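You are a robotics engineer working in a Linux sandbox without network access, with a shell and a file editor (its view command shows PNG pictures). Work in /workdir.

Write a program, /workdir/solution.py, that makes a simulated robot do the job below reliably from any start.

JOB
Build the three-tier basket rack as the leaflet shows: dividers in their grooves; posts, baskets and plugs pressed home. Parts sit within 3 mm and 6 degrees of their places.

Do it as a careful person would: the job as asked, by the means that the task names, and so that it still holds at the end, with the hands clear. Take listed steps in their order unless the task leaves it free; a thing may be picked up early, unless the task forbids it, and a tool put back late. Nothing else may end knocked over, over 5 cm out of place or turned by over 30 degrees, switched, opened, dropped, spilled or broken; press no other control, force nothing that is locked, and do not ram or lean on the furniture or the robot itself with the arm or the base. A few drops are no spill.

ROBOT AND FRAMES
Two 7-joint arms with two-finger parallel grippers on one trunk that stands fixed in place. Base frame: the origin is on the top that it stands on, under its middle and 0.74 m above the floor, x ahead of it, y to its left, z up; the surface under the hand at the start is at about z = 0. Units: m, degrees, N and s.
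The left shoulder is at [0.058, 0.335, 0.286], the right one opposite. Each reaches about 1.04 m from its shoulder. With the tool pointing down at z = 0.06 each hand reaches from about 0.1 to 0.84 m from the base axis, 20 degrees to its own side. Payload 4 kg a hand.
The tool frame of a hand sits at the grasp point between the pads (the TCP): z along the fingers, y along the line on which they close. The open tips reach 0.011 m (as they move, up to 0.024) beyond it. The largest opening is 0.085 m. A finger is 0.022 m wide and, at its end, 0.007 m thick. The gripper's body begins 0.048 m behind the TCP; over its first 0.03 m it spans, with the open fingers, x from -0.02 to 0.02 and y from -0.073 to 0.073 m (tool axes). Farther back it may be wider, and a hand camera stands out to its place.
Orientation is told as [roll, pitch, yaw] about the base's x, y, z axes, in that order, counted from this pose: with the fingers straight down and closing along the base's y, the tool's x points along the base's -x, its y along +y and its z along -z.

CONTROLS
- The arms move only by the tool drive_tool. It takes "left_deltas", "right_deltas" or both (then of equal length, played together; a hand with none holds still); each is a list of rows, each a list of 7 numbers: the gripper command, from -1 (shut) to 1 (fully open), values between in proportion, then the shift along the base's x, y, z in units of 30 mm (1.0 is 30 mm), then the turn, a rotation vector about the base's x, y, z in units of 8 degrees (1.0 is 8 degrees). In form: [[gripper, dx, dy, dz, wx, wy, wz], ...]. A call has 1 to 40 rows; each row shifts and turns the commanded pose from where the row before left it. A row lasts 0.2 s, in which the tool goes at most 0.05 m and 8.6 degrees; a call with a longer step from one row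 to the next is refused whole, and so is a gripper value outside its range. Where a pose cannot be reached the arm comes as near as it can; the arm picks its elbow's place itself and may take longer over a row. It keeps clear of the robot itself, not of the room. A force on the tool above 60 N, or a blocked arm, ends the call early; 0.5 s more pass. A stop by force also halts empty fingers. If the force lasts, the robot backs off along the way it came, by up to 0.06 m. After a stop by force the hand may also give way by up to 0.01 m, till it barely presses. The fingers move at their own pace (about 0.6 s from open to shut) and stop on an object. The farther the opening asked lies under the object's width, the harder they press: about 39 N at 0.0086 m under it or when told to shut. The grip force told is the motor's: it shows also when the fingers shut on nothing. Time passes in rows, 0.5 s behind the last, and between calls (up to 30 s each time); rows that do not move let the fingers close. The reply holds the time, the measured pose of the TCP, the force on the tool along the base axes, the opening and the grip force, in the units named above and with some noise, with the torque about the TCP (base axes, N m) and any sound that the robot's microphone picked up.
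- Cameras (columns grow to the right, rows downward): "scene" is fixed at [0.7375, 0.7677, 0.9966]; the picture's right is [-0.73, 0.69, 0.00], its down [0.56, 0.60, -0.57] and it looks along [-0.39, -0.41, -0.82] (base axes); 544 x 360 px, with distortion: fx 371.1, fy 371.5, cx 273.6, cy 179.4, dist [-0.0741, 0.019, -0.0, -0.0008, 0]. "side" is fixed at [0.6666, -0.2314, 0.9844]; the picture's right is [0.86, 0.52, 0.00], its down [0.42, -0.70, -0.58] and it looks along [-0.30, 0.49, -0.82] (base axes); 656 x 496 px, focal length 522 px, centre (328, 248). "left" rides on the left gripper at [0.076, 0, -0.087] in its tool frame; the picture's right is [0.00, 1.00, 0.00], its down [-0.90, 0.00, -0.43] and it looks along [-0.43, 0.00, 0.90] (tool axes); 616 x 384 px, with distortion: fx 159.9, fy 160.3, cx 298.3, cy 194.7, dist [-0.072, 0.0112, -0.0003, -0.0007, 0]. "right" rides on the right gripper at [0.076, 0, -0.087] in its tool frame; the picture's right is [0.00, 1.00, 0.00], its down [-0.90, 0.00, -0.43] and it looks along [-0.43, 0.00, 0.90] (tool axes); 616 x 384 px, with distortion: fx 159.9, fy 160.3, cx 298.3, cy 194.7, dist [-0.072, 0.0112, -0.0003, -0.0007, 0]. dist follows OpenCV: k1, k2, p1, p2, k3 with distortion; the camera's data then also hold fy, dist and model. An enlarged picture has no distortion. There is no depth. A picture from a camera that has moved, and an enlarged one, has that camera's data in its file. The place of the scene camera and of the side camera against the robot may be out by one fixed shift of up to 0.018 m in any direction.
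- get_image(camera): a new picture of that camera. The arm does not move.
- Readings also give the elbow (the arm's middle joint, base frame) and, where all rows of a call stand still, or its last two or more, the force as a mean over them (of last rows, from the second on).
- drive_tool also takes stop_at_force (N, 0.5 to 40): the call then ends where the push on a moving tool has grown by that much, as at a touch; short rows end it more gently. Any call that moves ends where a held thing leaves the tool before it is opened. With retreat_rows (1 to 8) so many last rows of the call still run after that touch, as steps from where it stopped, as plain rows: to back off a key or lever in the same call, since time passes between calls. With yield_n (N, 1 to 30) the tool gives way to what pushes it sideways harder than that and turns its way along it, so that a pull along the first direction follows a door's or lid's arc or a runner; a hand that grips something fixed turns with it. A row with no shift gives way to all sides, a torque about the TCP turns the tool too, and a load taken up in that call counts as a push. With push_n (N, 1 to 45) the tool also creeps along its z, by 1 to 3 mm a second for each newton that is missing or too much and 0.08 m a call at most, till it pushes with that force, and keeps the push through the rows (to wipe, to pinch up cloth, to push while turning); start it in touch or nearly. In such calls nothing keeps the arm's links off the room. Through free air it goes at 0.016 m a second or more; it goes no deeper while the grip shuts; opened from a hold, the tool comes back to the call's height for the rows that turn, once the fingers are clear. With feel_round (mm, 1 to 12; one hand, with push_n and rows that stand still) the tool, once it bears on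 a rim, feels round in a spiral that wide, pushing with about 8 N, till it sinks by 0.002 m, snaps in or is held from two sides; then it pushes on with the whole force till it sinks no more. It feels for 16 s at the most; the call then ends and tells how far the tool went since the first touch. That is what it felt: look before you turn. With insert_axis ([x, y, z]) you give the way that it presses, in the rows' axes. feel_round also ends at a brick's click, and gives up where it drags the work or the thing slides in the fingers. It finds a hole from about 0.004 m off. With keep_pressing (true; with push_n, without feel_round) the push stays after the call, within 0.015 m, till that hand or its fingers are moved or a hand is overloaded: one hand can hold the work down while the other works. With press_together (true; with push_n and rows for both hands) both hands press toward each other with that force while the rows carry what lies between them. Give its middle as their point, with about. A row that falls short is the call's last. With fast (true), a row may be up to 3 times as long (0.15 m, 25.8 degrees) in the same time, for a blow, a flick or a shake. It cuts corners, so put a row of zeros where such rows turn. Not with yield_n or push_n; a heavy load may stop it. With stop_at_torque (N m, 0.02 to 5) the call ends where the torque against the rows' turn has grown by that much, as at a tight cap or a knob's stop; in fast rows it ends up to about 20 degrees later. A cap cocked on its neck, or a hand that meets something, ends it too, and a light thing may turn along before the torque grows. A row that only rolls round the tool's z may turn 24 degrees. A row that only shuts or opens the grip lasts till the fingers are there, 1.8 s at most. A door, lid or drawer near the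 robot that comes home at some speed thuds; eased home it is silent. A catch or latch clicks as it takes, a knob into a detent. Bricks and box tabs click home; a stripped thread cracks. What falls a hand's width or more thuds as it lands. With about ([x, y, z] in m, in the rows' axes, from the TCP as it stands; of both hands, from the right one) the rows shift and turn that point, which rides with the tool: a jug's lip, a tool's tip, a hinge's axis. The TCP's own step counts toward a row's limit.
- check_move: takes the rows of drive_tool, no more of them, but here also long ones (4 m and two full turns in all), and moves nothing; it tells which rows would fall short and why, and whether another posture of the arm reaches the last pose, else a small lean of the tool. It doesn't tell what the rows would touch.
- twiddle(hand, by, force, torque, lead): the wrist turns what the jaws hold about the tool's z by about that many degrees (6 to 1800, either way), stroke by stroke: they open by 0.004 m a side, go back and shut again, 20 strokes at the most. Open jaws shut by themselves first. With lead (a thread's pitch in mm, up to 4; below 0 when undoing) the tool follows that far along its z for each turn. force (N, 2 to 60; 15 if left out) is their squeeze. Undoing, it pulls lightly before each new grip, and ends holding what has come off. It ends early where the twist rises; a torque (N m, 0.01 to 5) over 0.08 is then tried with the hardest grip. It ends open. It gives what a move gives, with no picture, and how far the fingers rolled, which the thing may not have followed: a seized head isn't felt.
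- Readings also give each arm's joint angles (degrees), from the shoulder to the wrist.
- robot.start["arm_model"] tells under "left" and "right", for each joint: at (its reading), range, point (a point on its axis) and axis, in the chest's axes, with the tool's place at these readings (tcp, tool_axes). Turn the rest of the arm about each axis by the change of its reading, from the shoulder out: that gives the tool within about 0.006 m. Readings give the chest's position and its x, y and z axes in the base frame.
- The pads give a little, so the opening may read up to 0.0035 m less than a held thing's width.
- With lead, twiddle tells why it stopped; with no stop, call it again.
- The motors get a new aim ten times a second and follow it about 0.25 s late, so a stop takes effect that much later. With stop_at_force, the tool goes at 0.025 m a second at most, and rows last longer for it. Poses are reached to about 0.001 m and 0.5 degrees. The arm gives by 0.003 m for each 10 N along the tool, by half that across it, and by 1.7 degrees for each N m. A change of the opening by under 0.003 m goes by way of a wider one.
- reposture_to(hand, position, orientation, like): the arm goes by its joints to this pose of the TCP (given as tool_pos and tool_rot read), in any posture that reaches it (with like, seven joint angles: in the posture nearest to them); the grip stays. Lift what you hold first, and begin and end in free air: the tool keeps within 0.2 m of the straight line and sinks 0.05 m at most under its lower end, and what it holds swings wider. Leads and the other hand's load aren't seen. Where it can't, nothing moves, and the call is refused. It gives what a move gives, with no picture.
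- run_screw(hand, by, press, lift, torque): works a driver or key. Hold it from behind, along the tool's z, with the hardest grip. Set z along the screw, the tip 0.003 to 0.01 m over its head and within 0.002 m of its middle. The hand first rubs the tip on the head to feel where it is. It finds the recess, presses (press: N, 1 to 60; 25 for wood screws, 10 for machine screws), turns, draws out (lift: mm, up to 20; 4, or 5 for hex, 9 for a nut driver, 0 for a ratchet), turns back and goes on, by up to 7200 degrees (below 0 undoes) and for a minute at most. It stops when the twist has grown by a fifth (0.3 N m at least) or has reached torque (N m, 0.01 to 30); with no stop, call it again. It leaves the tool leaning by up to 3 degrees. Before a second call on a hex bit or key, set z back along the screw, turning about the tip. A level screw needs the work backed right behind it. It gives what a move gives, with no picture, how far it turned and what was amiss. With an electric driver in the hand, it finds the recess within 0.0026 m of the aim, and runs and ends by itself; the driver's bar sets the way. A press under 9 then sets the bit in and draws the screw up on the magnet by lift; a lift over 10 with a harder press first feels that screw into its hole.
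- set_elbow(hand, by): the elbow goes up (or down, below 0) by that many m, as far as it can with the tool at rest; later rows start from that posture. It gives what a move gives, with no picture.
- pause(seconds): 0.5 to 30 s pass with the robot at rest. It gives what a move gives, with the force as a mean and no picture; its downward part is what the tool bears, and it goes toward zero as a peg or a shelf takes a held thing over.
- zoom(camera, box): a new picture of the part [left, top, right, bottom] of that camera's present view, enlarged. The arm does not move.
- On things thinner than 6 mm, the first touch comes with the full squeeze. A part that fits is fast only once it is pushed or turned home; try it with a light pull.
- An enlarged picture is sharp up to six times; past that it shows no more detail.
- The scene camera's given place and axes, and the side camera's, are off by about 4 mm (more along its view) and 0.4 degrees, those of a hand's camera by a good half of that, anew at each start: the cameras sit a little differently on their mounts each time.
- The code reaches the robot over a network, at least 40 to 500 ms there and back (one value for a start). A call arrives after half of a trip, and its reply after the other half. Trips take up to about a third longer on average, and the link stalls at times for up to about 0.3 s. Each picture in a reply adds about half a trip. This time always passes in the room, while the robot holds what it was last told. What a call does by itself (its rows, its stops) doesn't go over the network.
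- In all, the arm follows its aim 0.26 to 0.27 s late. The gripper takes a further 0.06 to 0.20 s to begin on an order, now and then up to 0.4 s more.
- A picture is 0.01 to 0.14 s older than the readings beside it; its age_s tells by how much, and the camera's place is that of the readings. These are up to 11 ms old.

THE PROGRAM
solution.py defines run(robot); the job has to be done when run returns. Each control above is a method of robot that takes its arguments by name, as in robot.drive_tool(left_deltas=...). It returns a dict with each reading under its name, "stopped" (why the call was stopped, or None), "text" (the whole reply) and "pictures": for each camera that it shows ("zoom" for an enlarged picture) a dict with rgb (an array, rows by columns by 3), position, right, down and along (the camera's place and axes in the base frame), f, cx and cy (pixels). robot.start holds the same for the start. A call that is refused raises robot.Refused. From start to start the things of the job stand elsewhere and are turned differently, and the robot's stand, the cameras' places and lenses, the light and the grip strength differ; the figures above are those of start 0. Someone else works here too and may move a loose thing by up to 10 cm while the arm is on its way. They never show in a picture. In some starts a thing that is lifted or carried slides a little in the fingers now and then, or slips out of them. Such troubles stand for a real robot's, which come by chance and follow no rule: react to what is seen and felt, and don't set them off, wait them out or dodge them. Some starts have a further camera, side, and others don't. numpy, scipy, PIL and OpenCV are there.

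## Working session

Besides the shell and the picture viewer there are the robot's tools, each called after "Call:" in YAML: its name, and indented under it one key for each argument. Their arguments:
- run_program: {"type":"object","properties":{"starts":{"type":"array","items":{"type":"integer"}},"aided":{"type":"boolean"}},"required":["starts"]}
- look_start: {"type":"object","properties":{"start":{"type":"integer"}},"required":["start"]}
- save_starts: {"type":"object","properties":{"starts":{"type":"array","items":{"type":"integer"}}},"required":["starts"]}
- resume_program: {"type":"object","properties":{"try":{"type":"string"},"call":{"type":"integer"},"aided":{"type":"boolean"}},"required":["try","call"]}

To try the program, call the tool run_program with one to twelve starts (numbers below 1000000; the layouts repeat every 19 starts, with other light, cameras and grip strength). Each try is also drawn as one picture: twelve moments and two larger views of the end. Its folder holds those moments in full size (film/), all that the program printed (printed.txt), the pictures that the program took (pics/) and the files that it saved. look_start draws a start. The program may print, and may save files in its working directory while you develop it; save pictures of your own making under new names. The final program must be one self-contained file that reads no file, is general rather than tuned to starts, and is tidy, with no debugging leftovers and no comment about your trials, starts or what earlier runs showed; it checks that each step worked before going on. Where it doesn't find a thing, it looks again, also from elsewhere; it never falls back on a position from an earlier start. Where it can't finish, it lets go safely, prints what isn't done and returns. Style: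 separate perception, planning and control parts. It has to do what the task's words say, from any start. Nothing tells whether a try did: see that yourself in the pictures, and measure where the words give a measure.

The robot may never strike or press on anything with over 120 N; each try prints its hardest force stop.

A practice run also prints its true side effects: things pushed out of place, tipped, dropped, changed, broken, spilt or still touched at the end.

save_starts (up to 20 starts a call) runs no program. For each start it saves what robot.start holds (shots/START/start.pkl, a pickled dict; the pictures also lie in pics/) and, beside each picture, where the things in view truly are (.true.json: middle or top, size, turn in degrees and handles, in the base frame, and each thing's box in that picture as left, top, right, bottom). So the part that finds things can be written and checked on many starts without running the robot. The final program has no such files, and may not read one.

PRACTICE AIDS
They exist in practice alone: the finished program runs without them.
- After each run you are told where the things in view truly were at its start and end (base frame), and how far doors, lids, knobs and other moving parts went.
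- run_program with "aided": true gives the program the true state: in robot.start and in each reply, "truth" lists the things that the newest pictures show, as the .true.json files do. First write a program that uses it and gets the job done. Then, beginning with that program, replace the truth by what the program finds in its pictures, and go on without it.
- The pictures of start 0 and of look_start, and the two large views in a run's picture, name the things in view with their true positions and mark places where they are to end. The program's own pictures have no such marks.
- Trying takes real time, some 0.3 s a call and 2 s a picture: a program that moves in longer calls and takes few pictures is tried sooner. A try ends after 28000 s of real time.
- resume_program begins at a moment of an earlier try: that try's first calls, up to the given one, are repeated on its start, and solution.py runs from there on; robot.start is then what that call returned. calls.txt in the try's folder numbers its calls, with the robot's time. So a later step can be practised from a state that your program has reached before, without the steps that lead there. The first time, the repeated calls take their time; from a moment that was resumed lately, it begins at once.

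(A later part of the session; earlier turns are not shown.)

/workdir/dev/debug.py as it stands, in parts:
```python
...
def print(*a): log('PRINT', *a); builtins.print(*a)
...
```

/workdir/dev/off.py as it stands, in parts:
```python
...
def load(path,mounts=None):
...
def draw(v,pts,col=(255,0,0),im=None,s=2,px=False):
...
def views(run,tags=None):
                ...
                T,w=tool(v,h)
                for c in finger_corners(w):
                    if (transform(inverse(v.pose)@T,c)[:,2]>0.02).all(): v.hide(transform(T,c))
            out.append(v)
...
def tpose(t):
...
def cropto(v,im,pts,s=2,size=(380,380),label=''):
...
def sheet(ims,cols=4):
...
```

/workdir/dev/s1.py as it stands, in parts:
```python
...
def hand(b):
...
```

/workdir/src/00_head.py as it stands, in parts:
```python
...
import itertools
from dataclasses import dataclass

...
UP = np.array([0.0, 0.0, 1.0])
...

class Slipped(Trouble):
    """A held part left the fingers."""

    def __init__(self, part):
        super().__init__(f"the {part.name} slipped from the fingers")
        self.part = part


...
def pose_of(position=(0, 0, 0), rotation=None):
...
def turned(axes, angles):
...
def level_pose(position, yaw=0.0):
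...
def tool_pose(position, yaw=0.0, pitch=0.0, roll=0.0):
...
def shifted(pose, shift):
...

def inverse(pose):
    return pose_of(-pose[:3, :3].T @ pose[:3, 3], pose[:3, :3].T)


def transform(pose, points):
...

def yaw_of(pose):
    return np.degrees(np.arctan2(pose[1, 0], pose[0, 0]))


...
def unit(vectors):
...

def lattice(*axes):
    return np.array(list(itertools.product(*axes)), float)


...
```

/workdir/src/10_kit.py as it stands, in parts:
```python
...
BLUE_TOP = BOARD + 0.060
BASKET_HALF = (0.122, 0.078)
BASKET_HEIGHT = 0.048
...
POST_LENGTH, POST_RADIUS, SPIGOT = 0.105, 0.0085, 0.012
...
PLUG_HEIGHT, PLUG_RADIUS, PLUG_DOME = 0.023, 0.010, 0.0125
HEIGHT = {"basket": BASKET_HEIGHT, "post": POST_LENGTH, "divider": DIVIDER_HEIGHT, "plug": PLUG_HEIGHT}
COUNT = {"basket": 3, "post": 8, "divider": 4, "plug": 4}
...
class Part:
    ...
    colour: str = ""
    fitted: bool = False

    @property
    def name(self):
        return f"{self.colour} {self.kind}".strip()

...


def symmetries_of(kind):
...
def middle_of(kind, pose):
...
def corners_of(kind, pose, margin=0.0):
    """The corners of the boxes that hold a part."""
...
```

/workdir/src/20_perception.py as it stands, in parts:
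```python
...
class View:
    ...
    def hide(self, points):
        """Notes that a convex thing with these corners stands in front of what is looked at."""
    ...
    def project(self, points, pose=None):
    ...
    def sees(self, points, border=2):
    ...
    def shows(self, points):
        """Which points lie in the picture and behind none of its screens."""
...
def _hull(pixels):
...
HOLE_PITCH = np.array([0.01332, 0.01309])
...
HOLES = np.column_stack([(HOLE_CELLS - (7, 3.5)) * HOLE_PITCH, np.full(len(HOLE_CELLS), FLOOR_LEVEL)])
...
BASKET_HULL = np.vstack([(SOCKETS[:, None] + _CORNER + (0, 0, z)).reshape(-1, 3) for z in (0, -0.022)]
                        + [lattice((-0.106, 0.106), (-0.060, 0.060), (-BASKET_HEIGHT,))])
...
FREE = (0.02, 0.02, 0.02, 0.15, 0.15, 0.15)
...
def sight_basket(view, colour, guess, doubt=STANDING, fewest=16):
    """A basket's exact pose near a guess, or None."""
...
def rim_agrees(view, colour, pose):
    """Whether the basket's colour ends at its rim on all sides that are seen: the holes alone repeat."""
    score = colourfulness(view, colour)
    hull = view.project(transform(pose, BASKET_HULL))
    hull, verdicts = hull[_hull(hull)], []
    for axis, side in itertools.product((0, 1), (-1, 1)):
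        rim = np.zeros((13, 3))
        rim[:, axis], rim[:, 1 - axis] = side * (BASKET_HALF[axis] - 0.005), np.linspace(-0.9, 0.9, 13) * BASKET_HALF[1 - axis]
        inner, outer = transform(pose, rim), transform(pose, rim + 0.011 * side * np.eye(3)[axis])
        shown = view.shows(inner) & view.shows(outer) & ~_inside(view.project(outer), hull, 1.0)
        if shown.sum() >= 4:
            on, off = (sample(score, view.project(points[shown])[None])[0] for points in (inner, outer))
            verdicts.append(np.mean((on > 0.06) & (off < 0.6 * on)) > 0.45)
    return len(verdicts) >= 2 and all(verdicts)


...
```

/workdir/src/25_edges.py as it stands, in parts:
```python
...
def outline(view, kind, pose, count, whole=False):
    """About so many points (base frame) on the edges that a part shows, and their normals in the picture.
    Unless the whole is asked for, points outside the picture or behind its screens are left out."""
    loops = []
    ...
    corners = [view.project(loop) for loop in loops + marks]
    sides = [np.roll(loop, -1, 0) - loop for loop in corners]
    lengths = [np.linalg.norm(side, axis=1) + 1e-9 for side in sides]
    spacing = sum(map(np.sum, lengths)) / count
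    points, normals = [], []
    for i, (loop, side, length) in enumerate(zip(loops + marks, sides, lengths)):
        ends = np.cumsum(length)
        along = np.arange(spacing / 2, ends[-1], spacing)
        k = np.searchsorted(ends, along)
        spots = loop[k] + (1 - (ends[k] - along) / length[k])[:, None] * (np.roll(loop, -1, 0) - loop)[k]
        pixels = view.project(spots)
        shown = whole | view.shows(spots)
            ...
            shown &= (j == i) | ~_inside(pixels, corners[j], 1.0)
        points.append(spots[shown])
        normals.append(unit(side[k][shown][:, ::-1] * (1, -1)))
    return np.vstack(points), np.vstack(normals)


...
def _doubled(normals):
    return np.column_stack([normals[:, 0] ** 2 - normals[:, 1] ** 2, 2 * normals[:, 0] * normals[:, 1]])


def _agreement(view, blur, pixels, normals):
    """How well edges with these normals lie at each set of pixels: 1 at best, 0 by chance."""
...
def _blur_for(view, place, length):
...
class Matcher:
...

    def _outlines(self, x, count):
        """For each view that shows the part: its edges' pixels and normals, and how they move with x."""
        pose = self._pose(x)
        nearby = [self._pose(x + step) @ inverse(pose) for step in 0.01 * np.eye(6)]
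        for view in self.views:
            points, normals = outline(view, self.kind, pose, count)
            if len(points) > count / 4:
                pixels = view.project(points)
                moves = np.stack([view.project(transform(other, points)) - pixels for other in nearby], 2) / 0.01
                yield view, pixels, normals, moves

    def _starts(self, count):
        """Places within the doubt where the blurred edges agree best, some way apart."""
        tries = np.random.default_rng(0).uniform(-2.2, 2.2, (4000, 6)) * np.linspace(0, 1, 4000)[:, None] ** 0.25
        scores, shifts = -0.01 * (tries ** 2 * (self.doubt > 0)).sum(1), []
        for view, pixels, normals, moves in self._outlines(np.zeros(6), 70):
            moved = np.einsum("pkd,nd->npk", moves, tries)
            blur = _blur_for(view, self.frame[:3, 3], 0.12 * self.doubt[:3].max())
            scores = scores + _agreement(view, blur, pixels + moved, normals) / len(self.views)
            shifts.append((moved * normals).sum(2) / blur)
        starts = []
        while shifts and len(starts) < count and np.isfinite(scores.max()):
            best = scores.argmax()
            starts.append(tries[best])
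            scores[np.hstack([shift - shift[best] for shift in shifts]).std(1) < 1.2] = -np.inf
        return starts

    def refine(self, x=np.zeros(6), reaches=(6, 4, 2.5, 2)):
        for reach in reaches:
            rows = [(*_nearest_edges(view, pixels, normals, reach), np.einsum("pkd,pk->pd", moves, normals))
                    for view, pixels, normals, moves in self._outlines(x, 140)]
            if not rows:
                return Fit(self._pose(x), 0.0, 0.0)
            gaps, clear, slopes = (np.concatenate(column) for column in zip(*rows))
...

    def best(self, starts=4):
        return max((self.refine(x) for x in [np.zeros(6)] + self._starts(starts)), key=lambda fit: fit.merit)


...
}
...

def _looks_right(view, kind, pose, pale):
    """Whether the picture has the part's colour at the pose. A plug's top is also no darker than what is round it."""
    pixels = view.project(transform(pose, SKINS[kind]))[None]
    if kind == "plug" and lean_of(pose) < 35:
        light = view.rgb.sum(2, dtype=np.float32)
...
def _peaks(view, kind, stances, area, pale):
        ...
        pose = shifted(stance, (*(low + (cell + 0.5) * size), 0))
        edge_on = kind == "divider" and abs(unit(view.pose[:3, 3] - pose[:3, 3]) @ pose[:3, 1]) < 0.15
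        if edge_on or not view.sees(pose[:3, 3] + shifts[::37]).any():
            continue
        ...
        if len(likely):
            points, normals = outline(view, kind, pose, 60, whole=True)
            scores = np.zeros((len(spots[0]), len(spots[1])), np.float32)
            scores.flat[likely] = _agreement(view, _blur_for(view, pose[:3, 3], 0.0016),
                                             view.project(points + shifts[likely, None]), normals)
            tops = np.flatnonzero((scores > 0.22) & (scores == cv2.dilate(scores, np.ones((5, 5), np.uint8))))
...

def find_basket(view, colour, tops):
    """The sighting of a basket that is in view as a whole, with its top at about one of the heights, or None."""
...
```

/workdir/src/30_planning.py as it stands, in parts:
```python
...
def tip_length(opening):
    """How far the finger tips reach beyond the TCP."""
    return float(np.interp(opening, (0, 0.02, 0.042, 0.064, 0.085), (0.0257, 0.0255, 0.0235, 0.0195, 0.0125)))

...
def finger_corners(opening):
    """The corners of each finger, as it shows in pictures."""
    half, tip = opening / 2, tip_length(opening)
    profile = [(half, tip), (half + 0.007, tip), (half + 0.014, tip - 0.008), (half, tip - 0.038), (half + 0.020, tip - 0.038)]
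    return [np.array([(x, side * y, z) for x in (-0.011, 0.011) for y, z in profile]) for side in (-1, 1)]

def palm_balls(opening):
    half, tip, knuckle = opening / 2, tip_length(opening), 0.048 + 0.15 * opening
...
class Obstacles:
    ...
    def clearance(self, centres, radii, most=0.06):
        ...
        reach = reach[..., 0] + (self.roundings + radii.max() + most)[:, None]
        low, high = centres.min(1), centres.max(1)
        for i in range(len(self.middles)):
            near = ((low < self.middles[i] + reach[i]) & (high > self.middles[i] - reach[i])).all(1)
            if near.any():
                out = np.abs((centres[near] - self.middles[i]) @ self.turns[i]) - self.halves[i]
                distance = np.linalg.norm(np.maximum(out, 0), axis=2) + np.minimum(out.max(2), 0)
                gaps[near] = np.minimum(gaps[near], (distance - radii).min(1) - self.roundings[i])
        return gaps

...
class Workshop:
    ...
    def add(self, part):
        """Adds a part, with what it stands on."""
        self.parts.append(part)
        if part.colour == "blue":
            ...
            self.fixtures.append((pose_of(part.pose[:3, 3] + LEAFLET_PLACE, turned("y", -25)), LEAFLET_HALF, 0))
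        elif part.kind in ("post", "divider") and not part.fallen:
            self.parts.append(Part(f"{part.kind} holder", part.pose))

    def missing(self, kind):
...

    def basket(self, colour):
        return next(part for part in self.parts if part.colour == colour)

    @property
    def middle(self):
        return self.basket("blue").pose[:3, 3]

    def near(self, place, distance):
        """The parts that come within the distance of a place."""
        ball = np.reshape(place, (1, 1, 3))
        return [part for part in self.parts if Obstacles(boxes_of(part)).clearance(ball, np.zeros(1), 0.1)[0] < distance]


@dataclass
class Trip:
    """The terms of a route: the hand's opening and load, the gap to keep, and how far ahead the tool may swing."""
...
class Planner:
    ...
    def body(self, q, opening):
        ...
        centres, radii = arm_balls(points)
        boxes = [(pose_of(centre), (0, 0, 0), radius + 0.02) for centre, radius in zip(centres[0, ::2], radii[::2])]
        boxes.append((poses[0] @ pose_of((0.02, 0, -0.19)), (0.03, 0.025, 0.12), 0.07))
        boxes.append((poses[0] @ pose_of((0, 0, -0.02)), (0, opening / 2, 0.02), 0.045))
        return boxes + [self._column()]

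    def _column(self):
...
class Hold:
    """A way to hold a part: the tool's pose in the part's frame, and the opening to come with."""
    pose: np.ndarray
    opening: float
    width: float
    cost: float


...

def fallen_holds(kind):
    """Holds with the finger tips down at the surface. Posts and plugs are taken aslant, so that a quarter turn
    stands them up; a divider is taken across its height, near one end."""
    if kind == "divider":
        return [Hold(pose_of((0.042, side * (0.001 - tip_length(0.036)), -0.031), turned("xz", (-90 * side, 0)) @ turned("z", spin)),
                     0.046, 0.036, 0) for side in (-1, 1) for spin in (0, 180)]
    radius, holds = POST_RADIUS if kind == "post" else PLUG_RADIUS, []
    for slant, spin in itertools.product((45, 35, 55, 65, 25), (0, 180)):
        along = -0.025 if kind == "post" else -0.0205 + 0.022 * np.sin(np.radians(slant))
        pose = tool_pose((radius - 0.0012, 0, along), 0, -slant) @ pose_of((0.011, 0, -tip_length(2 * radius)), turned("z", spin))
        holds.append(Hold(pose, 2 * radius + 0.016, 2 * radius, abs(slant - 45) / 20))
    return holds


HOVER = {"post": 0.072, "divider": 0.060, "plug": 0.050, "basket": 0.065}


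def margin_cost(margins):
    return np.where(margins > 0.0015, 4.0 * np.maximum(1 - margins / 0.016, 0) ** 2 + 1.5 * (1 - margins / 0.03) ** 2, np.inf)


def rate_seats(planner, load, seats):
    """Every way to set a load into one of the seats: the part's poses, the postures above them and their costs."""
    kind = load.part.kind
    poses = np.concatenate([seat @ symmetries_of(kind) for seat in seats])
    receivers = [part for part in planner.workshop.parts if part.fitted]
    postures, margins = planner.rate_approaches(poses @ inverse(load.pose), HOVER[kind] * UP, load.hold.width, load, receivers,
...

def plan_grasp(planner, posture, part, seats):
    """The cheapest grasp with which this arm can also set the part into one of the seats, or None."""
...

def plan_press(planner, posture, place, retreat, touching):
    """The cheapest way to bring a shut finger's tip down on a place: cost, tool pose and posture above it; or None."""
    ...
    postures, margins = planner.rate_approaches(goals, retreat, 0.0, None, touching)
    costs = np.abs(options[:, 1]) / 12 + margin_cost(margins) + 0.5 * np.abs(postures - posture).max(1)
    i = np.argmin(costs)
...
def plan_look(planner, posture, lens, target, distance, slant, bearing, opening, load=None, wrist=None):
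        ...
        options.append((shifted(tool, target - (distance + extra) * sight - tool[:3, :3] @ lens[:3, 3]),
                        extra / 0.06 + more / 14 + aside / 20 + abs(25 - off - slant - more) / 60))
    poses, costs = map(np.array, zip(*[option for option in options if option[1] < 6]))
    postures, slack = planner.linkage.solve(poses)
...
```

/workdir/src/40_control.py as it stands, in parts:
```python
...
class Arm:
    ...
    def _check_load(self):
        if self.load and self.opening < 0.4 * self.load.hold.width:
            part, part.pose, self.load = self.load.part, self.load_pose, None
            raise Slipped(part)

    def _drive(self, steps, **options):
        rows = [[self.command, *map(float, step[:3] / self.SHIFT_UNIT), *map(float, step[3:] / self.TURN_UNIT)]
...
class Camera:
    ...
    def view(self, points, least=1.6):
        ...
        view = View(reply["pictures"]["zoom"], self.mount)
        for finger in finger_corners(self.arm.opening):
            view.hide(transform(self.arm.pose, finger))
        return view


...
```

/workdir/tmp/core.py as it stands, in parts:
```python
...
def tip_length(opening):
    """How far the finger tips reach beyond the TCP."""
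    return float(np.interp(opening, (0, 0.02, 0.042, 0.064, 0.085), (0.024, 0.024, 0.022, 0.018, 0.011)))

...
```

View /workdir/runs/013_start11/film/11_173s.png

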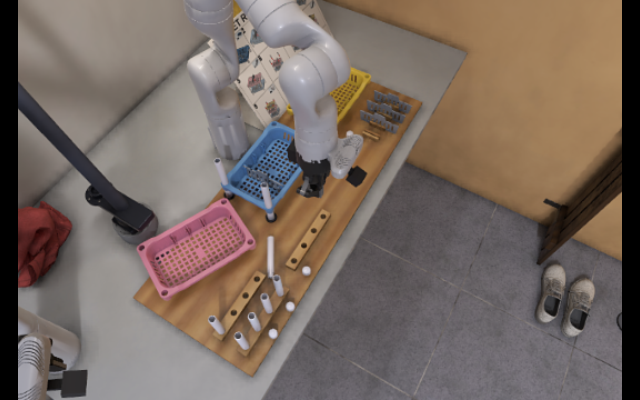

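```bash
cd /workdir && cp -r src tmp/src_ctx4 && python - <<'EOF'
import re
def sub(path, old, new, n=1):
    s=open(path).read(); assert s.count(old)>=1, (path, old); open(path,'w').write(s.replace(old,new) if n==0 else s.replace(old,new,n))

# ---- head
sub('src/00_head.py','''class Slipped(Trouble):
    """A held part left the fingers."""

    def __init__(self, part):
        super().__init__(f"the {part.name} slipped from the fingers")
        self.part = part
''','''class Lost(Trouble):
    """A part is not where it was thought to be; it may be round the place."""

    def __init__(self, part, what, place=None):
        super().__init__(f"the {part.name} {what}")
        self.part, self.place = part, part.pose[:3, 3] if place is None else place


class Hopeless(Exception):
    """The job cannot go on."""
''')
sub('src/00_head.py','''def inverse(pose):
    return pose_of(-pose[:3, :3].T @ pose[:3, 3], pose[:3, :3].T)
''','''def inverse(pose):
    return np.linalg.inv(pose)
''')
sub('src/00_head.py','''def lattice(*axes):''','''def bearing_of(direction):
    return np.degrees(np.arctan2(direction[1], direction[0]))


def lattice(*axes):''')
sub('src/00_head.py','''def yaw_of(pose):
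    return np.degrees(np.arctan2(pose[1, 0], pose[0, 0]))
''','''def yaw_of(pose):
    return bearing_of(pose[:3, 0])
''')

# ---- kit
sub('src/10_kit.py','''    fitted: bool = False

''','''    fitted: bool = False
    examined: bool = False

''')

# ---- edges
s=open('src/25_edges.py').read()
s=s.replace('''    """About so many points (base frame) on the edges that a part shows, and their normals in the picture.
''','''    """About so many points (base frame) on the edges that a part shows, each with a second one farther along its edge.
''')
s=s.replace('''    sides = [np.roll(loop, -1, 0) - loop for loop in corners]
    lengths = [np.linalg.norm(side, axis=1) + 1e-9 for side in sides]
''','''    lengths = [np.linalg.norm(np.roll(loop, -1, 0) - loop, axis=1) + 1e-9 for loop in corners]
''')
s=s.replace('''    points, normals = [], []
    for i, (loop, side, length) in enumerate(zip(loops + marks, sides, lengths)):
''','''    pairs = []
    for i, (loop, length) in enumerate(zip(loops + marks, lengths)):
''')
s=s.replace('''        spots = loop[k] + (1 - (ends[k] - along) / length[k])[:, None] * (np.roll(loop, -1, 0) - loop)[k]
''','''        sides = (np.roll(loop, -1, 0) - loop)[k]
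        spots = loop[k] + (1 - (ends[k] - along) / length[k])[:, None] * sides
''')
s=s.replace('''        points.append(spots[shown])
        normals.append(unit(side[k][shown][:, ::-1] * (1, -1)))
    return np.vstack(points), np.vstack(normals)
''','''        pairs.append(np.stack([spots, spots + 0.001 * unit(sides)], 1)[shown])
    return np.concatenate(pairs)


def in_picture(view, pairs):
    """The pixels of an outline's points, and the normals of its edges there."""
    pixels = view.project(pairs)
    return pixels[..., 0, :], unit((pixels[..., 1, :] - pixels[..., 0, :])[..., ::-1] * (1, -1))
''')
s=s.replace('''    return np.column_stack([normals[:, 0] ** 2 - normals[:, 1] ** 2, 2 * normals[:, 0] * normals[:, 1]])''',
'''    return np.stack([normals[..., 0] ** 2 - normals[..., 1] ** 2, 2 * normals[..., 0] * normals[..., 1]], -1)''')
old=s[s.index('    def _outlines(self, x, count):'):s.index('    def refine(self')]
new='''    def _outlines(self, x, count):
        """The views that show the part at x, each with its outline there."""
        outlines = [(view, outline(view, self.kind, self._pose(x), count)) for view in self.views]
        return [(view, pairs) for view, pairs in outlines if len(pairs) > count / 4]

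    def _edges(self, x, reach):
        """For the outlines at x: the gaps (px) to the pictures' edges, how clear those are, and how x changes the gaps."""
        nearby = [self._pose(x + step) @ inverse(self._pose(x)) for step in 0.01 * np.eye(6)]
        for view, pairs in self._outlines(x, 140):
            pixels, normals = in_picture(view, pairs)
            moves = np.stack([view.project(transform(other, pairs[:, 0])) - pixels for other in nearby], 2) / 0.01
            yield *_nearest_edges(view, pixels, normals, reach), np.einsum("pkd,pk->pd", moves, normals)

    def _starts(self, count, samples):
        """Places within the doubt where the blurred edges agree best, some way apart."""
        tries = np.random.default_rng(0).uniform(-2.2, 2.2, (samples, 6)) * np.linspace(0, 1, samples)[:, None] ** 0.25
        steps = tries * self.doubt
        turns = self.frame[:3, :3] @ Rotation.from_rotvec(steps[:, 3:]).as_matrix()
        scores, shifts = -0.01 * (tries ** 2 * (self.doubt > 0)).sum(1), []
        for view, pairs in self._outlines(np.zeros(6), 70):
            moved = transform(inverse(self.frame), pairs) @ turns.transpose(0, 2, 1)[:, None]
            pixels, normals = in_picture(view, moved + transform(self.frame, steps[:, :3])[:, None, None])
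            blur = _blur_for(view, self.frame[:3, 3], 0.12 * self.doubt[:3].max())
            scores = scores + _agreement(view, blur, pixels, normals) / len(self.views)
            shifts.append(((pixels - pixels[0]) * normals[0]).sum(2) / blur)
        starts = []
        while shifts and len(starts) < count and np.isfinite(scores.max()):
            best = scores.argmax()
            starts.append(tries[best])
            scores[np.hstack([shift - shift[best] for shift in shifts]).std(1) < 1.2] = -np.inf
        return starts

'''
s=s.replace(old,new)
s=s.replace('''            rows = [(*_nearest_edges(view, pixels, normals, reach), np.einsum("pkd,pk->pd", moves, normals))
                    for view, pixels, normals, moves in self._outlines(x, 140)]
''','''            rows = list(self._edges(x, reach))
''')
s=s.replace('''    def best(self, starts=4):
        return max((self.refine(x) for x in [np.zeros(6)] + self._starts(starts)), key=lambda fit: fit.merit)
''','''    def best(self, starts=4, samples=4000, reaches=(6, 4, 2.5, 2)):
        return best_of(self.refine(x, reaches) for x in [np.zeros(6)] + self._starts(starts, samples))


def best_of(fits):
    return max(fits, key=lambda fit: fit.merit)
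''')
s=s.replace('''    pixels = view.project(transform(pose, SKINS[kind]))[None]
''','''    if _edge_on(view, kind, pose):
        return False
    pixels = view.project(transform(pose, SKINS[kind]))[None]
''')
s=s.replace('''def _looks_right(view, kind, pose, pale):''','''def _edge_on(view, kind, pose):
    return kind == "divider" and abs(unit(view.pose[:3, 3] - pose[:3, 3]) @ pose[:3, 1]) < 0.2


def _looks_right(view, kind, pose, pale):''')
s=s.replace('''        edge_on = kind == "divider" and abs(unit(view.pose[:3, 3] - pose[:3, 3]) @ pose[:3, 1]) < 0.15
        if edge_on or not''','''        if _edge_on(view, kind, pose) or not''')
s=s.replace('''            points, normals = outline(view, kind, pose, 60, whole=True)
''','''            pairs = outline(view, kind, pose, 60, whole=True)
''')
s=s.replace('''view.project(points + shifts[likely, None]), normals)''','''view.project(pairs[:, 0] + shifts[likely, None]), in_picture(view, pairs)[1])''')
s=s.replace('''def find_basket(view''','''def pin_down(views, kind, pose):
    """The best fit in all views of a part that the first shows at about this pose.
    From one view neither its distance nor its lean is known, and its ends look much alike."""
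    middle, length = middle_of(kind, pose), pose[:3, 0 if kind == "divider" else 2]
    ray = unit(views[0].pose[:3, 3] - middle)
    across = unit(np.cross(ray, length))
    frame = pose_of(middle + 0.012 * ray, np.column_stack([np.cross(across, ray), across, ray]))
    doubt = (0.004, 0.003, 0.013, 0.3, 0.25, 0.03) if kind == "divider" else (0.006, 0.001, 0.013, 0, 0.4, 0.02)
    rough = Matcher(views, kind, shifted(pose, 0.012 * ray), doubt, frame).best(8, 12000, (12, 8, 5, 3, 2)).pose
    reverse = rough @ pose_of(-HEIGHT[kind] * UP * (1.27 if kind == "divider" else 1), turned("x", 180))
    return best_of(Matcher(views, kind, guess, (0.003, 0.003, 0.003, 0.06, 0.06, 0.06)).best() for guess in (rough, reverse))


def squared(kind, pose):
    """The same pose of a post or plug with its x level if it stands, else pointing down as far as it can."""
    if kind not in ("post", "plug"):
        return pose
    axis = pose[:3, 2]
    side = unit(np.cross(axis, (1, 0, 0) if abs(axis[2]) > 0.97 else -UP))
    return pose_of(pose[:3, 3], np.column_stack([np.cross(side, axis), side, axis]))


def find_basket(view''')
open('src/25_edges.py','w').write(s)
EOF
grep -n "outline(" src/*.py dev/*.py
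```

```text
src/25_edges.py:32:def outline(view, kind, pose, count, whole=False):
src/25_edges.py:126:        outlines = [(view, outline(view, self.kind, self._pose(x), count)) for view in self.views]
src/25_edges.py:225:            pairs = outline(view, kind, pose, 60, whole=True)
dev/off.py:34:def show(v,kind,P,im=None,col=(255,0,0),s=2,n=200): return draw(v,outline(v,kind,P,n)[0],col,im,s)
```

```bash
cd /workdir && python - <<'EOF'
s=open('src/30_planning.py').read()
def rep(old,new):
    global s
    assert old in s, old
    s=s.replace(old,new,1)
rep('(0.0257, 0.0255, 0.0235, 0.0195, 0.0125)','(0.024, 0.024, 0.022, 0.018, 0.011)')
rep('''    """The corners of each finger, as it shows in pictures."""
    half, tip = opening / 2, tip_length(opening)
''','''    """The corners of each finger."""
    half, tip = opening / 2, tip_length(opening)
''')
rep('''def palm_balls(opening):''','''def hand_screens(opening):
    """The corners of what a hand hides in pictures: its fingers, and the links behind them."""
    links = lattice((-0.02, 0.02), np.array([-1, 1]) * (opening / 2 + 0.031), (tip_length(opening) - 0.040, -0.06))
    return [finger + 0.0015 * UP for finger in finger_corners(opening)] + [links]


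def palm_balls(opening):''')
rep('''        low, high = centres.min(1), centres.max(1)
        for i in range(len(self.middles)):
            near = ((low < self.middles[i] + reach[i]) & (high > self.middles[i] - reach[i])).all(1)
            if near.any():
                out = np.abs((centres[near] - self.middles[i]) @ self.turns[i]) - self.halves[i]
                distance = np.linalg.norm(np.maximum(out, 0), axis=2) + np.minimum(out.max(2), 0)
                gaps[near] = np.minimum(gaps[near], (distance - radii).min(1) - self.roundings[i])
''','''        close = ((centres.min(1) < (self.middles + reach)[:, None]) & (centres.max(1) > (self.middles - reach)[:, None])).all(2)
        for i in np.flatnonzero(close.any(1)):
            out = np.abs((centres[close[i]] - self.middles[i]) @ self.turns[i]) - self.halves[i]
            distance = np.linalg.norm(np.maximum(out, 0), axis=2) + np.minimum(out.max(2), 0)
            gaps[close[i]] = np.minimum(gaps[close[i]], (distance - radii).min(1) - self.roundings[i])
''')
rep('''            self.parts.append(Part(f"{part.kind} holder", part.pose))
''','''            self.parts.append(Part(f"{part.kind} holder", part.pose, fitted=True))
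''')
rep('''        """Adds a part, with what it stands on."""
''','''        """Adds a part that stands as it was laid out, with what it stands on."""
''')
rep('''        elif part.kind in ("post", "divider") and not part.fallen:''','''        elif part.kind in ("post", "divider"):''')
rep('''    def basket(self, colour):
        return next(part for part in self.parts if part.colour == colour)
''','''    def basket(self, colour):
        return next((part for part in self.parts if part.colour == colour), None)

    @property
    def open_baskets(self):
        """The baskets that can be looked into: the loose ones, and the uppermost of the rack."""
        baskets = [part for part in self.parts if part.kind == "basket"]
        uppermost = max((part for part in baskets if part.fitted), key=lambda part: part.pose[2, 3])
        return [part for part in baskets if part is uppermost or not part.fitted]

    @property
    def bulky(self):
        """The known parts that could be taken for others, or hide them."""
        return [part for part in self.parts if part.kind in (*COUNT, "leg")]
''')
rep('''        boxes = [(pose_of(centre), (0, 0, 0), radius + 0.02) for centre, radius in zip(centres[0, ::2], radii[::2])]
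        boxes.append((poses[0] @ pose_of((0.02, 0, -0.19)), (0.03, 0.025, 0.12), 0.07))
        boxes.append((poses[0] @ pose_of((0, 0, -0.02)), (0, opening / 2, 0.02), 0.045))
        return boxes + [self._column()]
''','''        hand = np.vstack([finger_balls(opening), palm_balls(opening)])
        balls = zip([*centres[0], *transform(poses[0], hand[:, :3])], [*radii + 0.015, *hand[:, 3]])
        return [(pose_of(centre), (0, 0, 0), radius) for centre, radius in balls] + [self._column()]
''')
rep('''    """A way to hold a part: the tool's pose in the part's frame, and the opening to come with."""
    pose: np.ndarray
    opening: float
    width: float
    cost: float
''','''    """A way to hold a part: the tool's pose in the part's frame, the opening to come with and the one to expect.
    With some the finger tips first feel for the surface; some serve only to pass the part to the other hand."""
    pose: np.ndarray
    opening: float
    width: float
    cost: float
    feels: bool = False
    passing: bool = False
''')
old=s[s.index('def fallen_holds(kind):'):s.index('HOVER = {')]
rep(old,'''def fallen_holds(kind):
    """Holds with the finger tips down at the surface. A post can be taken aslant at its top, so that a turn stands
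    it up; all others leave the part's top free for the other hand."""
    def aslant(radius, along, slant):
        corner = (radius - 0.0012, 0, along - radius * np.sin(np.radians(2 * slant)))
        return tool_pose(corner, 0, -slant) @ pose_of((0.011 * np.sign(90 - slant), 0, -tip_length(2 * radius)))

    def passing(pose, width, cost=0.0, feels=True):
        return Hold(pose, width + 0.014, width, 2.0 + cost, feels, True)

    if kind == "post":
        holds = [Hold(aslant(POST_RADIUS, -0.018, slant), 0.031, 0.017, abs(slant - 40) / 25, True) for slant in (40, 28, 55)]
        holds += [passing(aslant(POST_RADIUS, along, slant), 0.017, abs(slant - 90) / 40)
                  for along in (-0.066, -0.080) for slant in (90, 65, 115, 140)]
    elif kind == "plug":
        holds = [passing(aslant(PLUG_RADIUS, -0.026, 90), 0.0132),
                 passing(tool_pose((0, 0, -0.0155 - tip_length(0.013)), 0, 180), 0.0132, feels=False)]
    elif kind == "divider":
        holds = [passing(pose_of((along, side * (tip_length(0.036) - 0.001), -0.031), turned("zx", (0, 90 * side))), 0.036)
                 for along in (0.043,) for side in (-1, 1)]
    else:
        holds = []
    return holds + [replace(hold, pose=hold.pose @ level_pose((0, 0, 0), 180)) for hold in holds]


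''')
old=s[s.index('def plan_grasp('):s.index('def plan_press(')]
rep(old,'''def _ways_out(goals, part, offered):
    """Whence the tool comes to each of its poses at a part: from behind it, or from above, in the plane of the pads."""
    if offered:
        return -0.05 * goals[:, :3, 2]
    return HOVER[part.kind] * unit(UP - goals[:, :3, 1] * goals[:, 2, 1, None])


def _spares_surface(goals, part, hold):
    """At which of the tool's poses the fingers reach no lower than the part does."""
    fingers = np.vstack(finger_corners(hold.opening) + finger_corners(hold.width))
    return (goals[:, 2, :3] @ fingers.T).min(1) + goals[:, 2, 3] > corners_of(part.kind, part.pose)[:, 2].min() - 0.001


def plan_grasp(planner, posture, part, seats, offered=False):
    """The cheapest grasp with which this arm can also set the part into one of the seats, or pass it on; or None.
    An offered part is one that the other hand holds out."""
    touching = [part] + [other for other in planner.workshop.parts if other.kind == f"{part.kind} holder" and not part.fallen]
    best = None
    for hold in upright_holds(part.kind) + (fallen_holds(part.kind) if part.fallen and not offered else []):
        turns = symmetries_of(part.kind)
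        turns = turns[offered | _spares_surface(part.pose @ turns @ hold.pose, part, hold)]
        if not len(turns) or (best and best.cost < hold.cost + 1.0):
            continue
        goals = part.pose @ turns @ hold.pose
        retreats = _ways_out(goals, part, offered)
        postures, margins = planner.rate_approaches(shifted(goals, 0.008 * hold.feels * UP), retreats, hold.opening, None, touching)
        costs = (hold.cost + margin_cost(margins) + 0.3 * np.abs(postures - posture).max(1) + planner.shun_cost(goals)
                 + 2.0 * ~planner.has_sight(shifted(goals, retreats), part.pose[:3, 3]))
        if np.isfinite(costs).any() and not hold.passing:
            _, at_seats, seat_costs = rate_seats(planner, Load(part, inverse(hold.pose), hold), seats)
            costs += (seat_costs + 0.4 * np.abs(postures[:, None] - at_seats).max(2)).min(1)
        i = np.argmin(costs)
        if costs[i] < (best.cost if best else np.inf):
            best = Grasp(part, hold, turns[i], retreats[i], postures[i], costs[i])
    return best


MEETING_PLACES = ((0.40, 0.0, 0.30), (0.42, 0.12, 0.27), (0.40, -0.10, 0.30))


def plan_offers(giver, taker, load):
    """Poses in which one hand can hold out its load to the other, each with its posture; the most promising first."""
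    kind = load.part.kind
    poses = np.array([pose_of(place, turn) for place in MEETING_PLACES for turn in Rotation.random(700, random_state=0).as_matrix()])
    postures, slack = giver.linkage.solve(poses @ inverse(load.pose))
    good = np.flatnonzero(slack > 0.15)
    good = good[giver.clearance(postures[good], load.hold.opening, load) > 0.025]
    takes = poses[good, None] @ symmetries_of(kind)[::1 if kind == "divider" else 6] @ upright_holds(kind)[0].pose
    ease = taker.linkage.solve(takes)[1].reshape(takes.shape[:2]).max(1)
    apart = (poses[good] @ inverse(load.pose) - takes[:, 0])[:, :3, 2] @ unit(taker.linkage.shoulder - giver.linkage.shoulder)
    merits = np.minimum(np.minimum(slack[good], ease), 0.5) + 0.2 * apart
    return [(poses[good[i]], postures[good[i]]) for i in np.argsort(-merits)[:12] if ease[i] > 0.1]


''')
rep("np.abs(options[:, 1]) / 12","np.abs(options[:, 1]) / 24")
rep("extra / 0.06 + more / 14 + aside / 20 + abs(25 - off - slant - more) / 60))","extra / 0.06 + more / 14 + aside / 20 + abs(25 - off - slant - more) / 60 + 1.5 * (off == 0)))")
rep("if option[1] < 6]","if option[1] < 7]")
open('src/30_planning.py','w').write(s)

s=open('src/00_head.py').read()
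rep('from dataclasses import dataclass','from dataclasses import dataclass, replace')
open('src/00_head.py','w').write(s)

s=open('src/40_control.py').read()
rep('''        if self.load and self.opening < 0.4 * self.load.hold.width:
            part, part.pose, self.load = self.load.part, self.load_pose, None
            raise Slipped(part)
''','''        """Keeps a held part's pose up to date, and notices when it is gone."""
        if self.load:
            part, before = self.load.part, self.load.part.pose[:3, 3]
            part.pose = self.load_pose
            if self.opening < 0.4 * self.load.hold.width:
                self.load = None
                raise Lost(part, "slipped from the fingers", (before + 2 * part.pose[:3, 3]) / 3)
''')
rep('''        for finger in finger_corners(self.arm.opening):
            view.hide(transform(self.arm.pose, finger))
        return view
''','''        self.arm.hide_in(view)
        return view
''')
rep('''    def _drive(self, steps''','''    def hide_in(self, view):
        for screen in hand_screens(self.opening):
            view.hide(transform(self.pose, screen))

    def _drive(self, steps''')
open('src/40_control.py','w').write(s)

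s=open('dev/off.py').read()
rep("outline(v,kind,P,n)[0]","outline(v,kind,P,n)[:,0]")
rep("finger_corners(w)","hand_screens(w)")
rep("if (transform(inverse(v.pose)@T,c)[:,2]>0.02).all()","if h==v.cam")
open('dev/off.py','w').write(s)
EOF
cat > tmp/rim.py <<'EOF'
exec(open('/workdir/dev/off.py').read())
import collections
cache='/workdir/tmp/rimcases.pk'
if not os.path.exists(cache):
    cases=[]
    for run in ('012*','013*','014*'):
        for v in views(run):
            for t in v.truth:
                if 'basket' in t['name'] and t['centre'][2]<0.045 and t['tilt']<2:
                    c=t['name'].split()[0]; P=tpose(t)
                    if not v.sees(transform(P,HOLES)).mean()>0.5: continue
                    s=sight_basket(v,c,P,FREE,30)
                    if s and np.linalg.norm((s.pose-P)[:2,3])<0.0075: v.edges={}; cases.append((v,c,s.pose))
    pickle.dump([(v.path,c,p) for v,c,p in cases],open(cache,'wb'))
V={v.path:v for run in ('012*','013*','014*') for v in views(run)}
cases=[(V[p],c,P) for p,c,P in pickle.load(open(cache,'rb'))]
R=collections.defaultdict(list); bad=[]
for v,c,P in cases:
    ok=rim_agrees(v,c,P); R[v.tag,'true'].append(ok)
    if not ok: bad.append((v,c,P))
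    for sh in ((1,0),(-1,0),(0,1),(0,-1)): R[v.tag,'false'+'xy'[abs(sh[1])]].append(rim_agrees(v,c,P@pose_of((*(np.array(sh)*HOLE_PITCH),0))))
for k in sorted(R): print(k,sum(R[k]),len(R[k]))
ims=[cropto(v,draw(v,transform(P,BASKET_HULL)),transform(P,BASKET_HULL),label=v.run+' '+v.name+' '+v.tag) for v,c,P in bad[:12]]
if ims: sheet(ims)
EOF
python tmp/rim.py
```

```text
('_circle', 'falsex') 0 2
('_circle', 'falsey') 0 2
('_circle', 'true') 1 1
('_sweep', 'falsex') 0 30
('_sweep', 'falsey') 0 30
('_sweep', 'true') 4 15
('after_plug', 'falsex') 0 2
('after_plug', 'falsey') 0 2
('after_plug', 'true') 0 1
('confirm', 'falsex') 0 2
('confirm', 'falsey') 0 2
('confirm', 'true') 1 1
('held_plug', 'falsex') 0 2
('held_plug', 'falsey') 0 2
('held_plug', 'true') 0 1
('hover_basket', 'falsex') 0 10
('hover_basket', 'falsey') 0 10
('hover_basket', 'true') 1 5
('lifted_basket', 'falsex') 0 2
('lifted_basket', 'falsey') 0 2
('lifted_basket', 'true') 1 1
('measure_load', 'falsex') 0 4
('measure_load', 'falsey') 0 4
('measure_load', 'true') 1 2
('measure_posts', 'falsex') 0 2
('measure_posts', 'falsey') 0 2
('measure_posts', 'true') 0 1
('observe', 'falsex') 0 6
('observe', 'falsey') 0 6
('observe', 'true') 0 3
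('survey', 'falsex') 1 72
('survey', 'falsey') 7 72
('survey', 'true') 36 36
```

View /workdir/tmp/m.png

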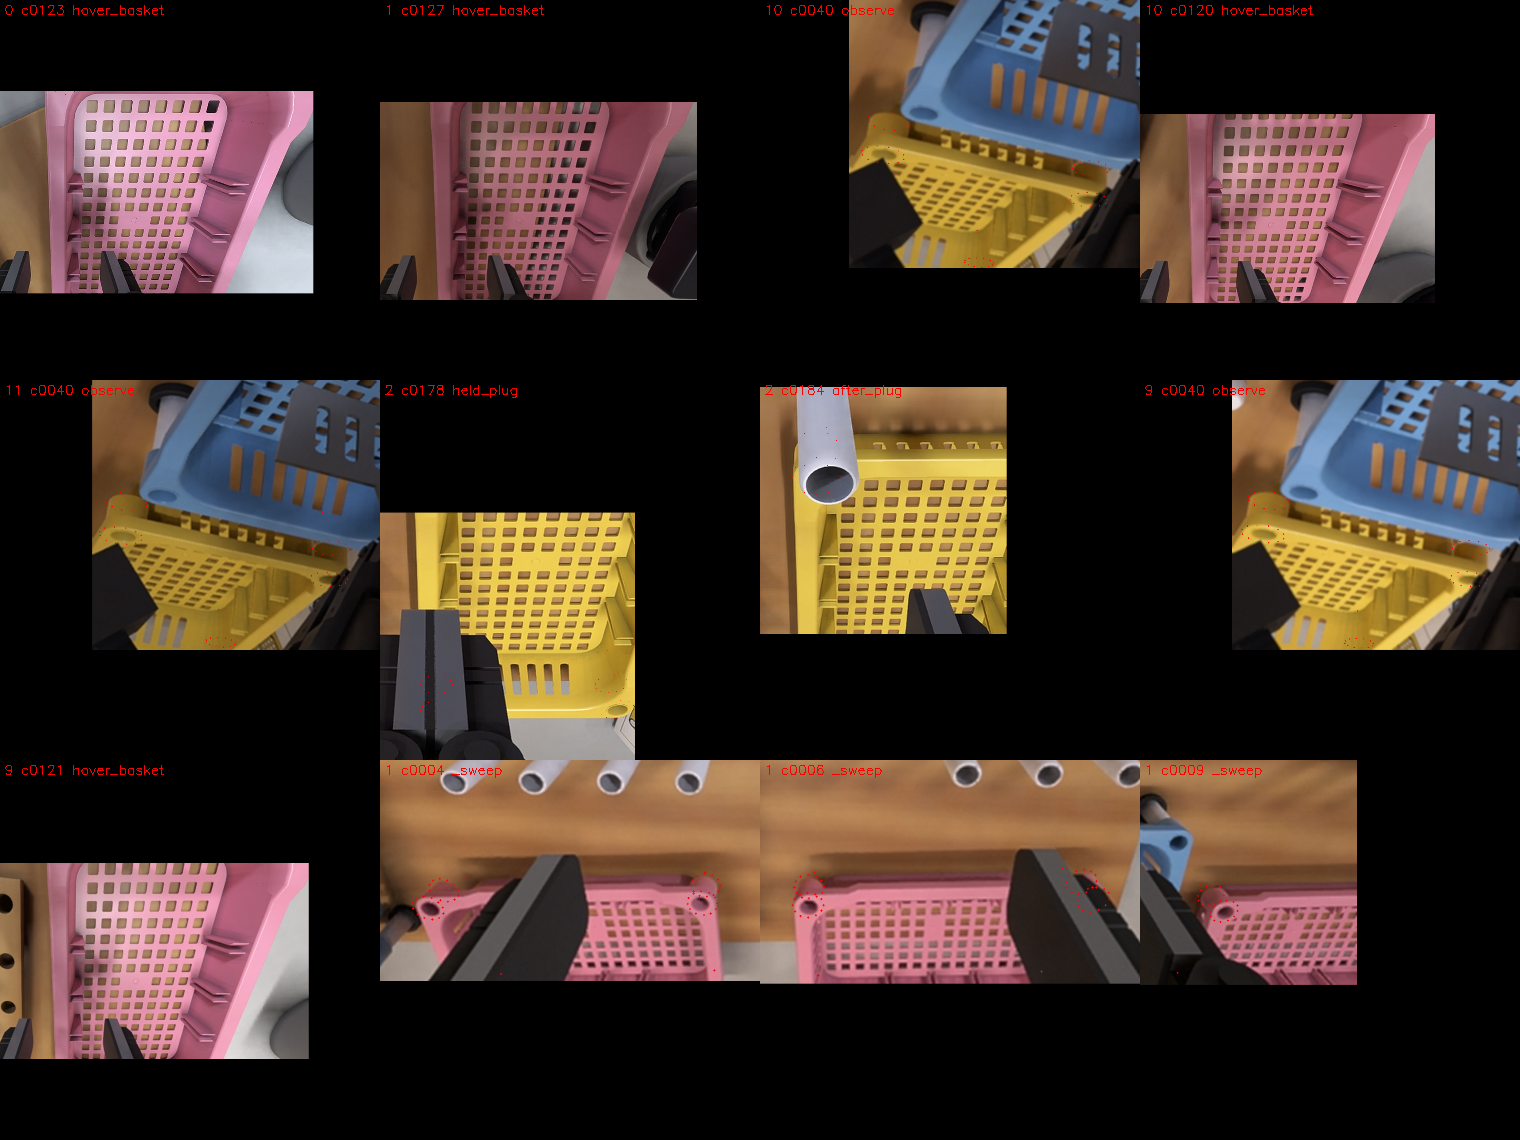

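```bash
cd /workdir && python - <<'EOF'
s=open('src/20_perception.py').read()
old=s[s.index("        rim = np.zeros((13, 3))"):s.index("        shown = view.shows(inner)")]
s=s.replace(old,'''        rim = np.zeros((13, 3))
        rim[:, axis], rim[:, 1 - axis] = side * RIM[axis], np.linspace(-0.95, 0.95, 13) * RIM[1 - axis]
        inner, outer = transform(pose, rim), transform(pose, rim + 0.012 * side * np.eye(3)[axis])
''')
open('src/20_perception.py','w').write(s)
s=open('src/10_kit.py').read()
s=s.replace("BASKET_HALF = (0.122, 0.078)","RIM = (0.116, 0.070)")
open('src/10_kit.py','w').write(s)
EOF
grep -n BASKET_HALF src/*; for r in "0.116, 0.070" "0.115, 0.069" "0.114, 0.068"; do sed -i "s/^RIM = .*/RIM = ($r)/" src/10_kit.py; echo $r; python tmp/rim.py | grep "sweep\|hover\|survey\|confirm" | tr '\n' ' '; echo; done
```

```text
0.116, 0.070
('_sweep', 'falsex') 0 30 ('_sweep', 'falsey') 0 30 ('_sweep', 'true') 3 15 ('confirm', 'falsex') 1 2 ('confirm', 'falsey') 0 2 ('confirm', 'true') 1 1 ('hover_basket', 'falsex') 8 10 ('hover_basket', 'falsey') 0 10 ('hover_basket', 'true') 5 5 ('survey', 'falsex') 1 72 ('survey', 'falsey') 6 72 ('survey', 'true') 36 36 
0.115, 0.069
('_sweep', 'falsex') 0 30 ('_sweep', 'falsey') 0 30 ('_sweep', 'true') 4 15 ('confirm', 'falsex') 1 2 ('confirm', 'falsey') 0 2 ('confirm', 'true') 1 1 ('hover_basket', 'falsex') 8 10 ('hover_basket', 'falsey') 0 10 ('hover_basket', 'true') 5 5 ('survey', 'falsex') 2 72 ('survey', 'falsey') 6 72 ('survey', 'true') 36 36 
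0.114, 0.068
('_sweep', 'falsex') 0 30 ('_sweep', 'falsey') 0 30 ('_sweep', 'true') 5 15 ('confirm', 'falsex') 0 2 ('confirm', 'falsey') 0 2 ('confirm', 'true') 1 1 ('hover_basket', 'falsex') 8 10 ('hover_basket', 'falsey') 0 10 ('hover_basket', 'true') 5 5 ('survey', 'falsex') 2 72 ('survey', 'falsey') 6 72 ('survey', 'true') 36 36 
```

```bash
cd /workdir && python - <<'EOF'
s=open('src/20_perception.py').read()
def rep(old,new):
    global s
    assert old in s, old
    s=s.replace(old,new,1)
rep("hull, verdicts = hull[_hull(hull)], []","hull, verdicts = hull[_hull(hull)], ([], [])")
rep("verdicts.append(np.mean","verdicts[axis].append(np.mean")
rep("return len(verdicts) >= 2 and all(verdicts)","return all(of_axis and all(of_axis) for of_axis in verdicts)")
rep('''"""Whether the basket's colour ends at its rim on all sides that are seen: the holes alone repeat."""''','''"""Whether the basket's colour ends at its rim on all sides that are seen, a long and a short one at least.
    The holes alone could be matched one row off."""''')
open('src/20_perception.py','w').write(s)
EOF
python tmp/rim.py | grep "sweep\|hover\|survey\|confirm\|circle" | tr '\n' ' '
```

```text
('_circle', 'falsex') 0 2 ('_circle', 'falsey') 0 2 ('_circle', 'true') 1 1 ('_sweep', 'falsex') 0 30 ('_sweep', 'falsey') 0 30 ('_sweep', 'true') 5 15 ('confirm', 'falsex') 0 2 ('confirm', 'falsey') 0 2 ('confirm', 'true') 1 1 ('hover_basket', 'falsex') 0 10 ('hover_basket', 'falsey') 0 10 ('hover_basket', 'true') 1 5 ('survey', 'falsex') 0 72 ('survey', 'falsey') 1 72 ('survey', 'true') 33 36 
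```

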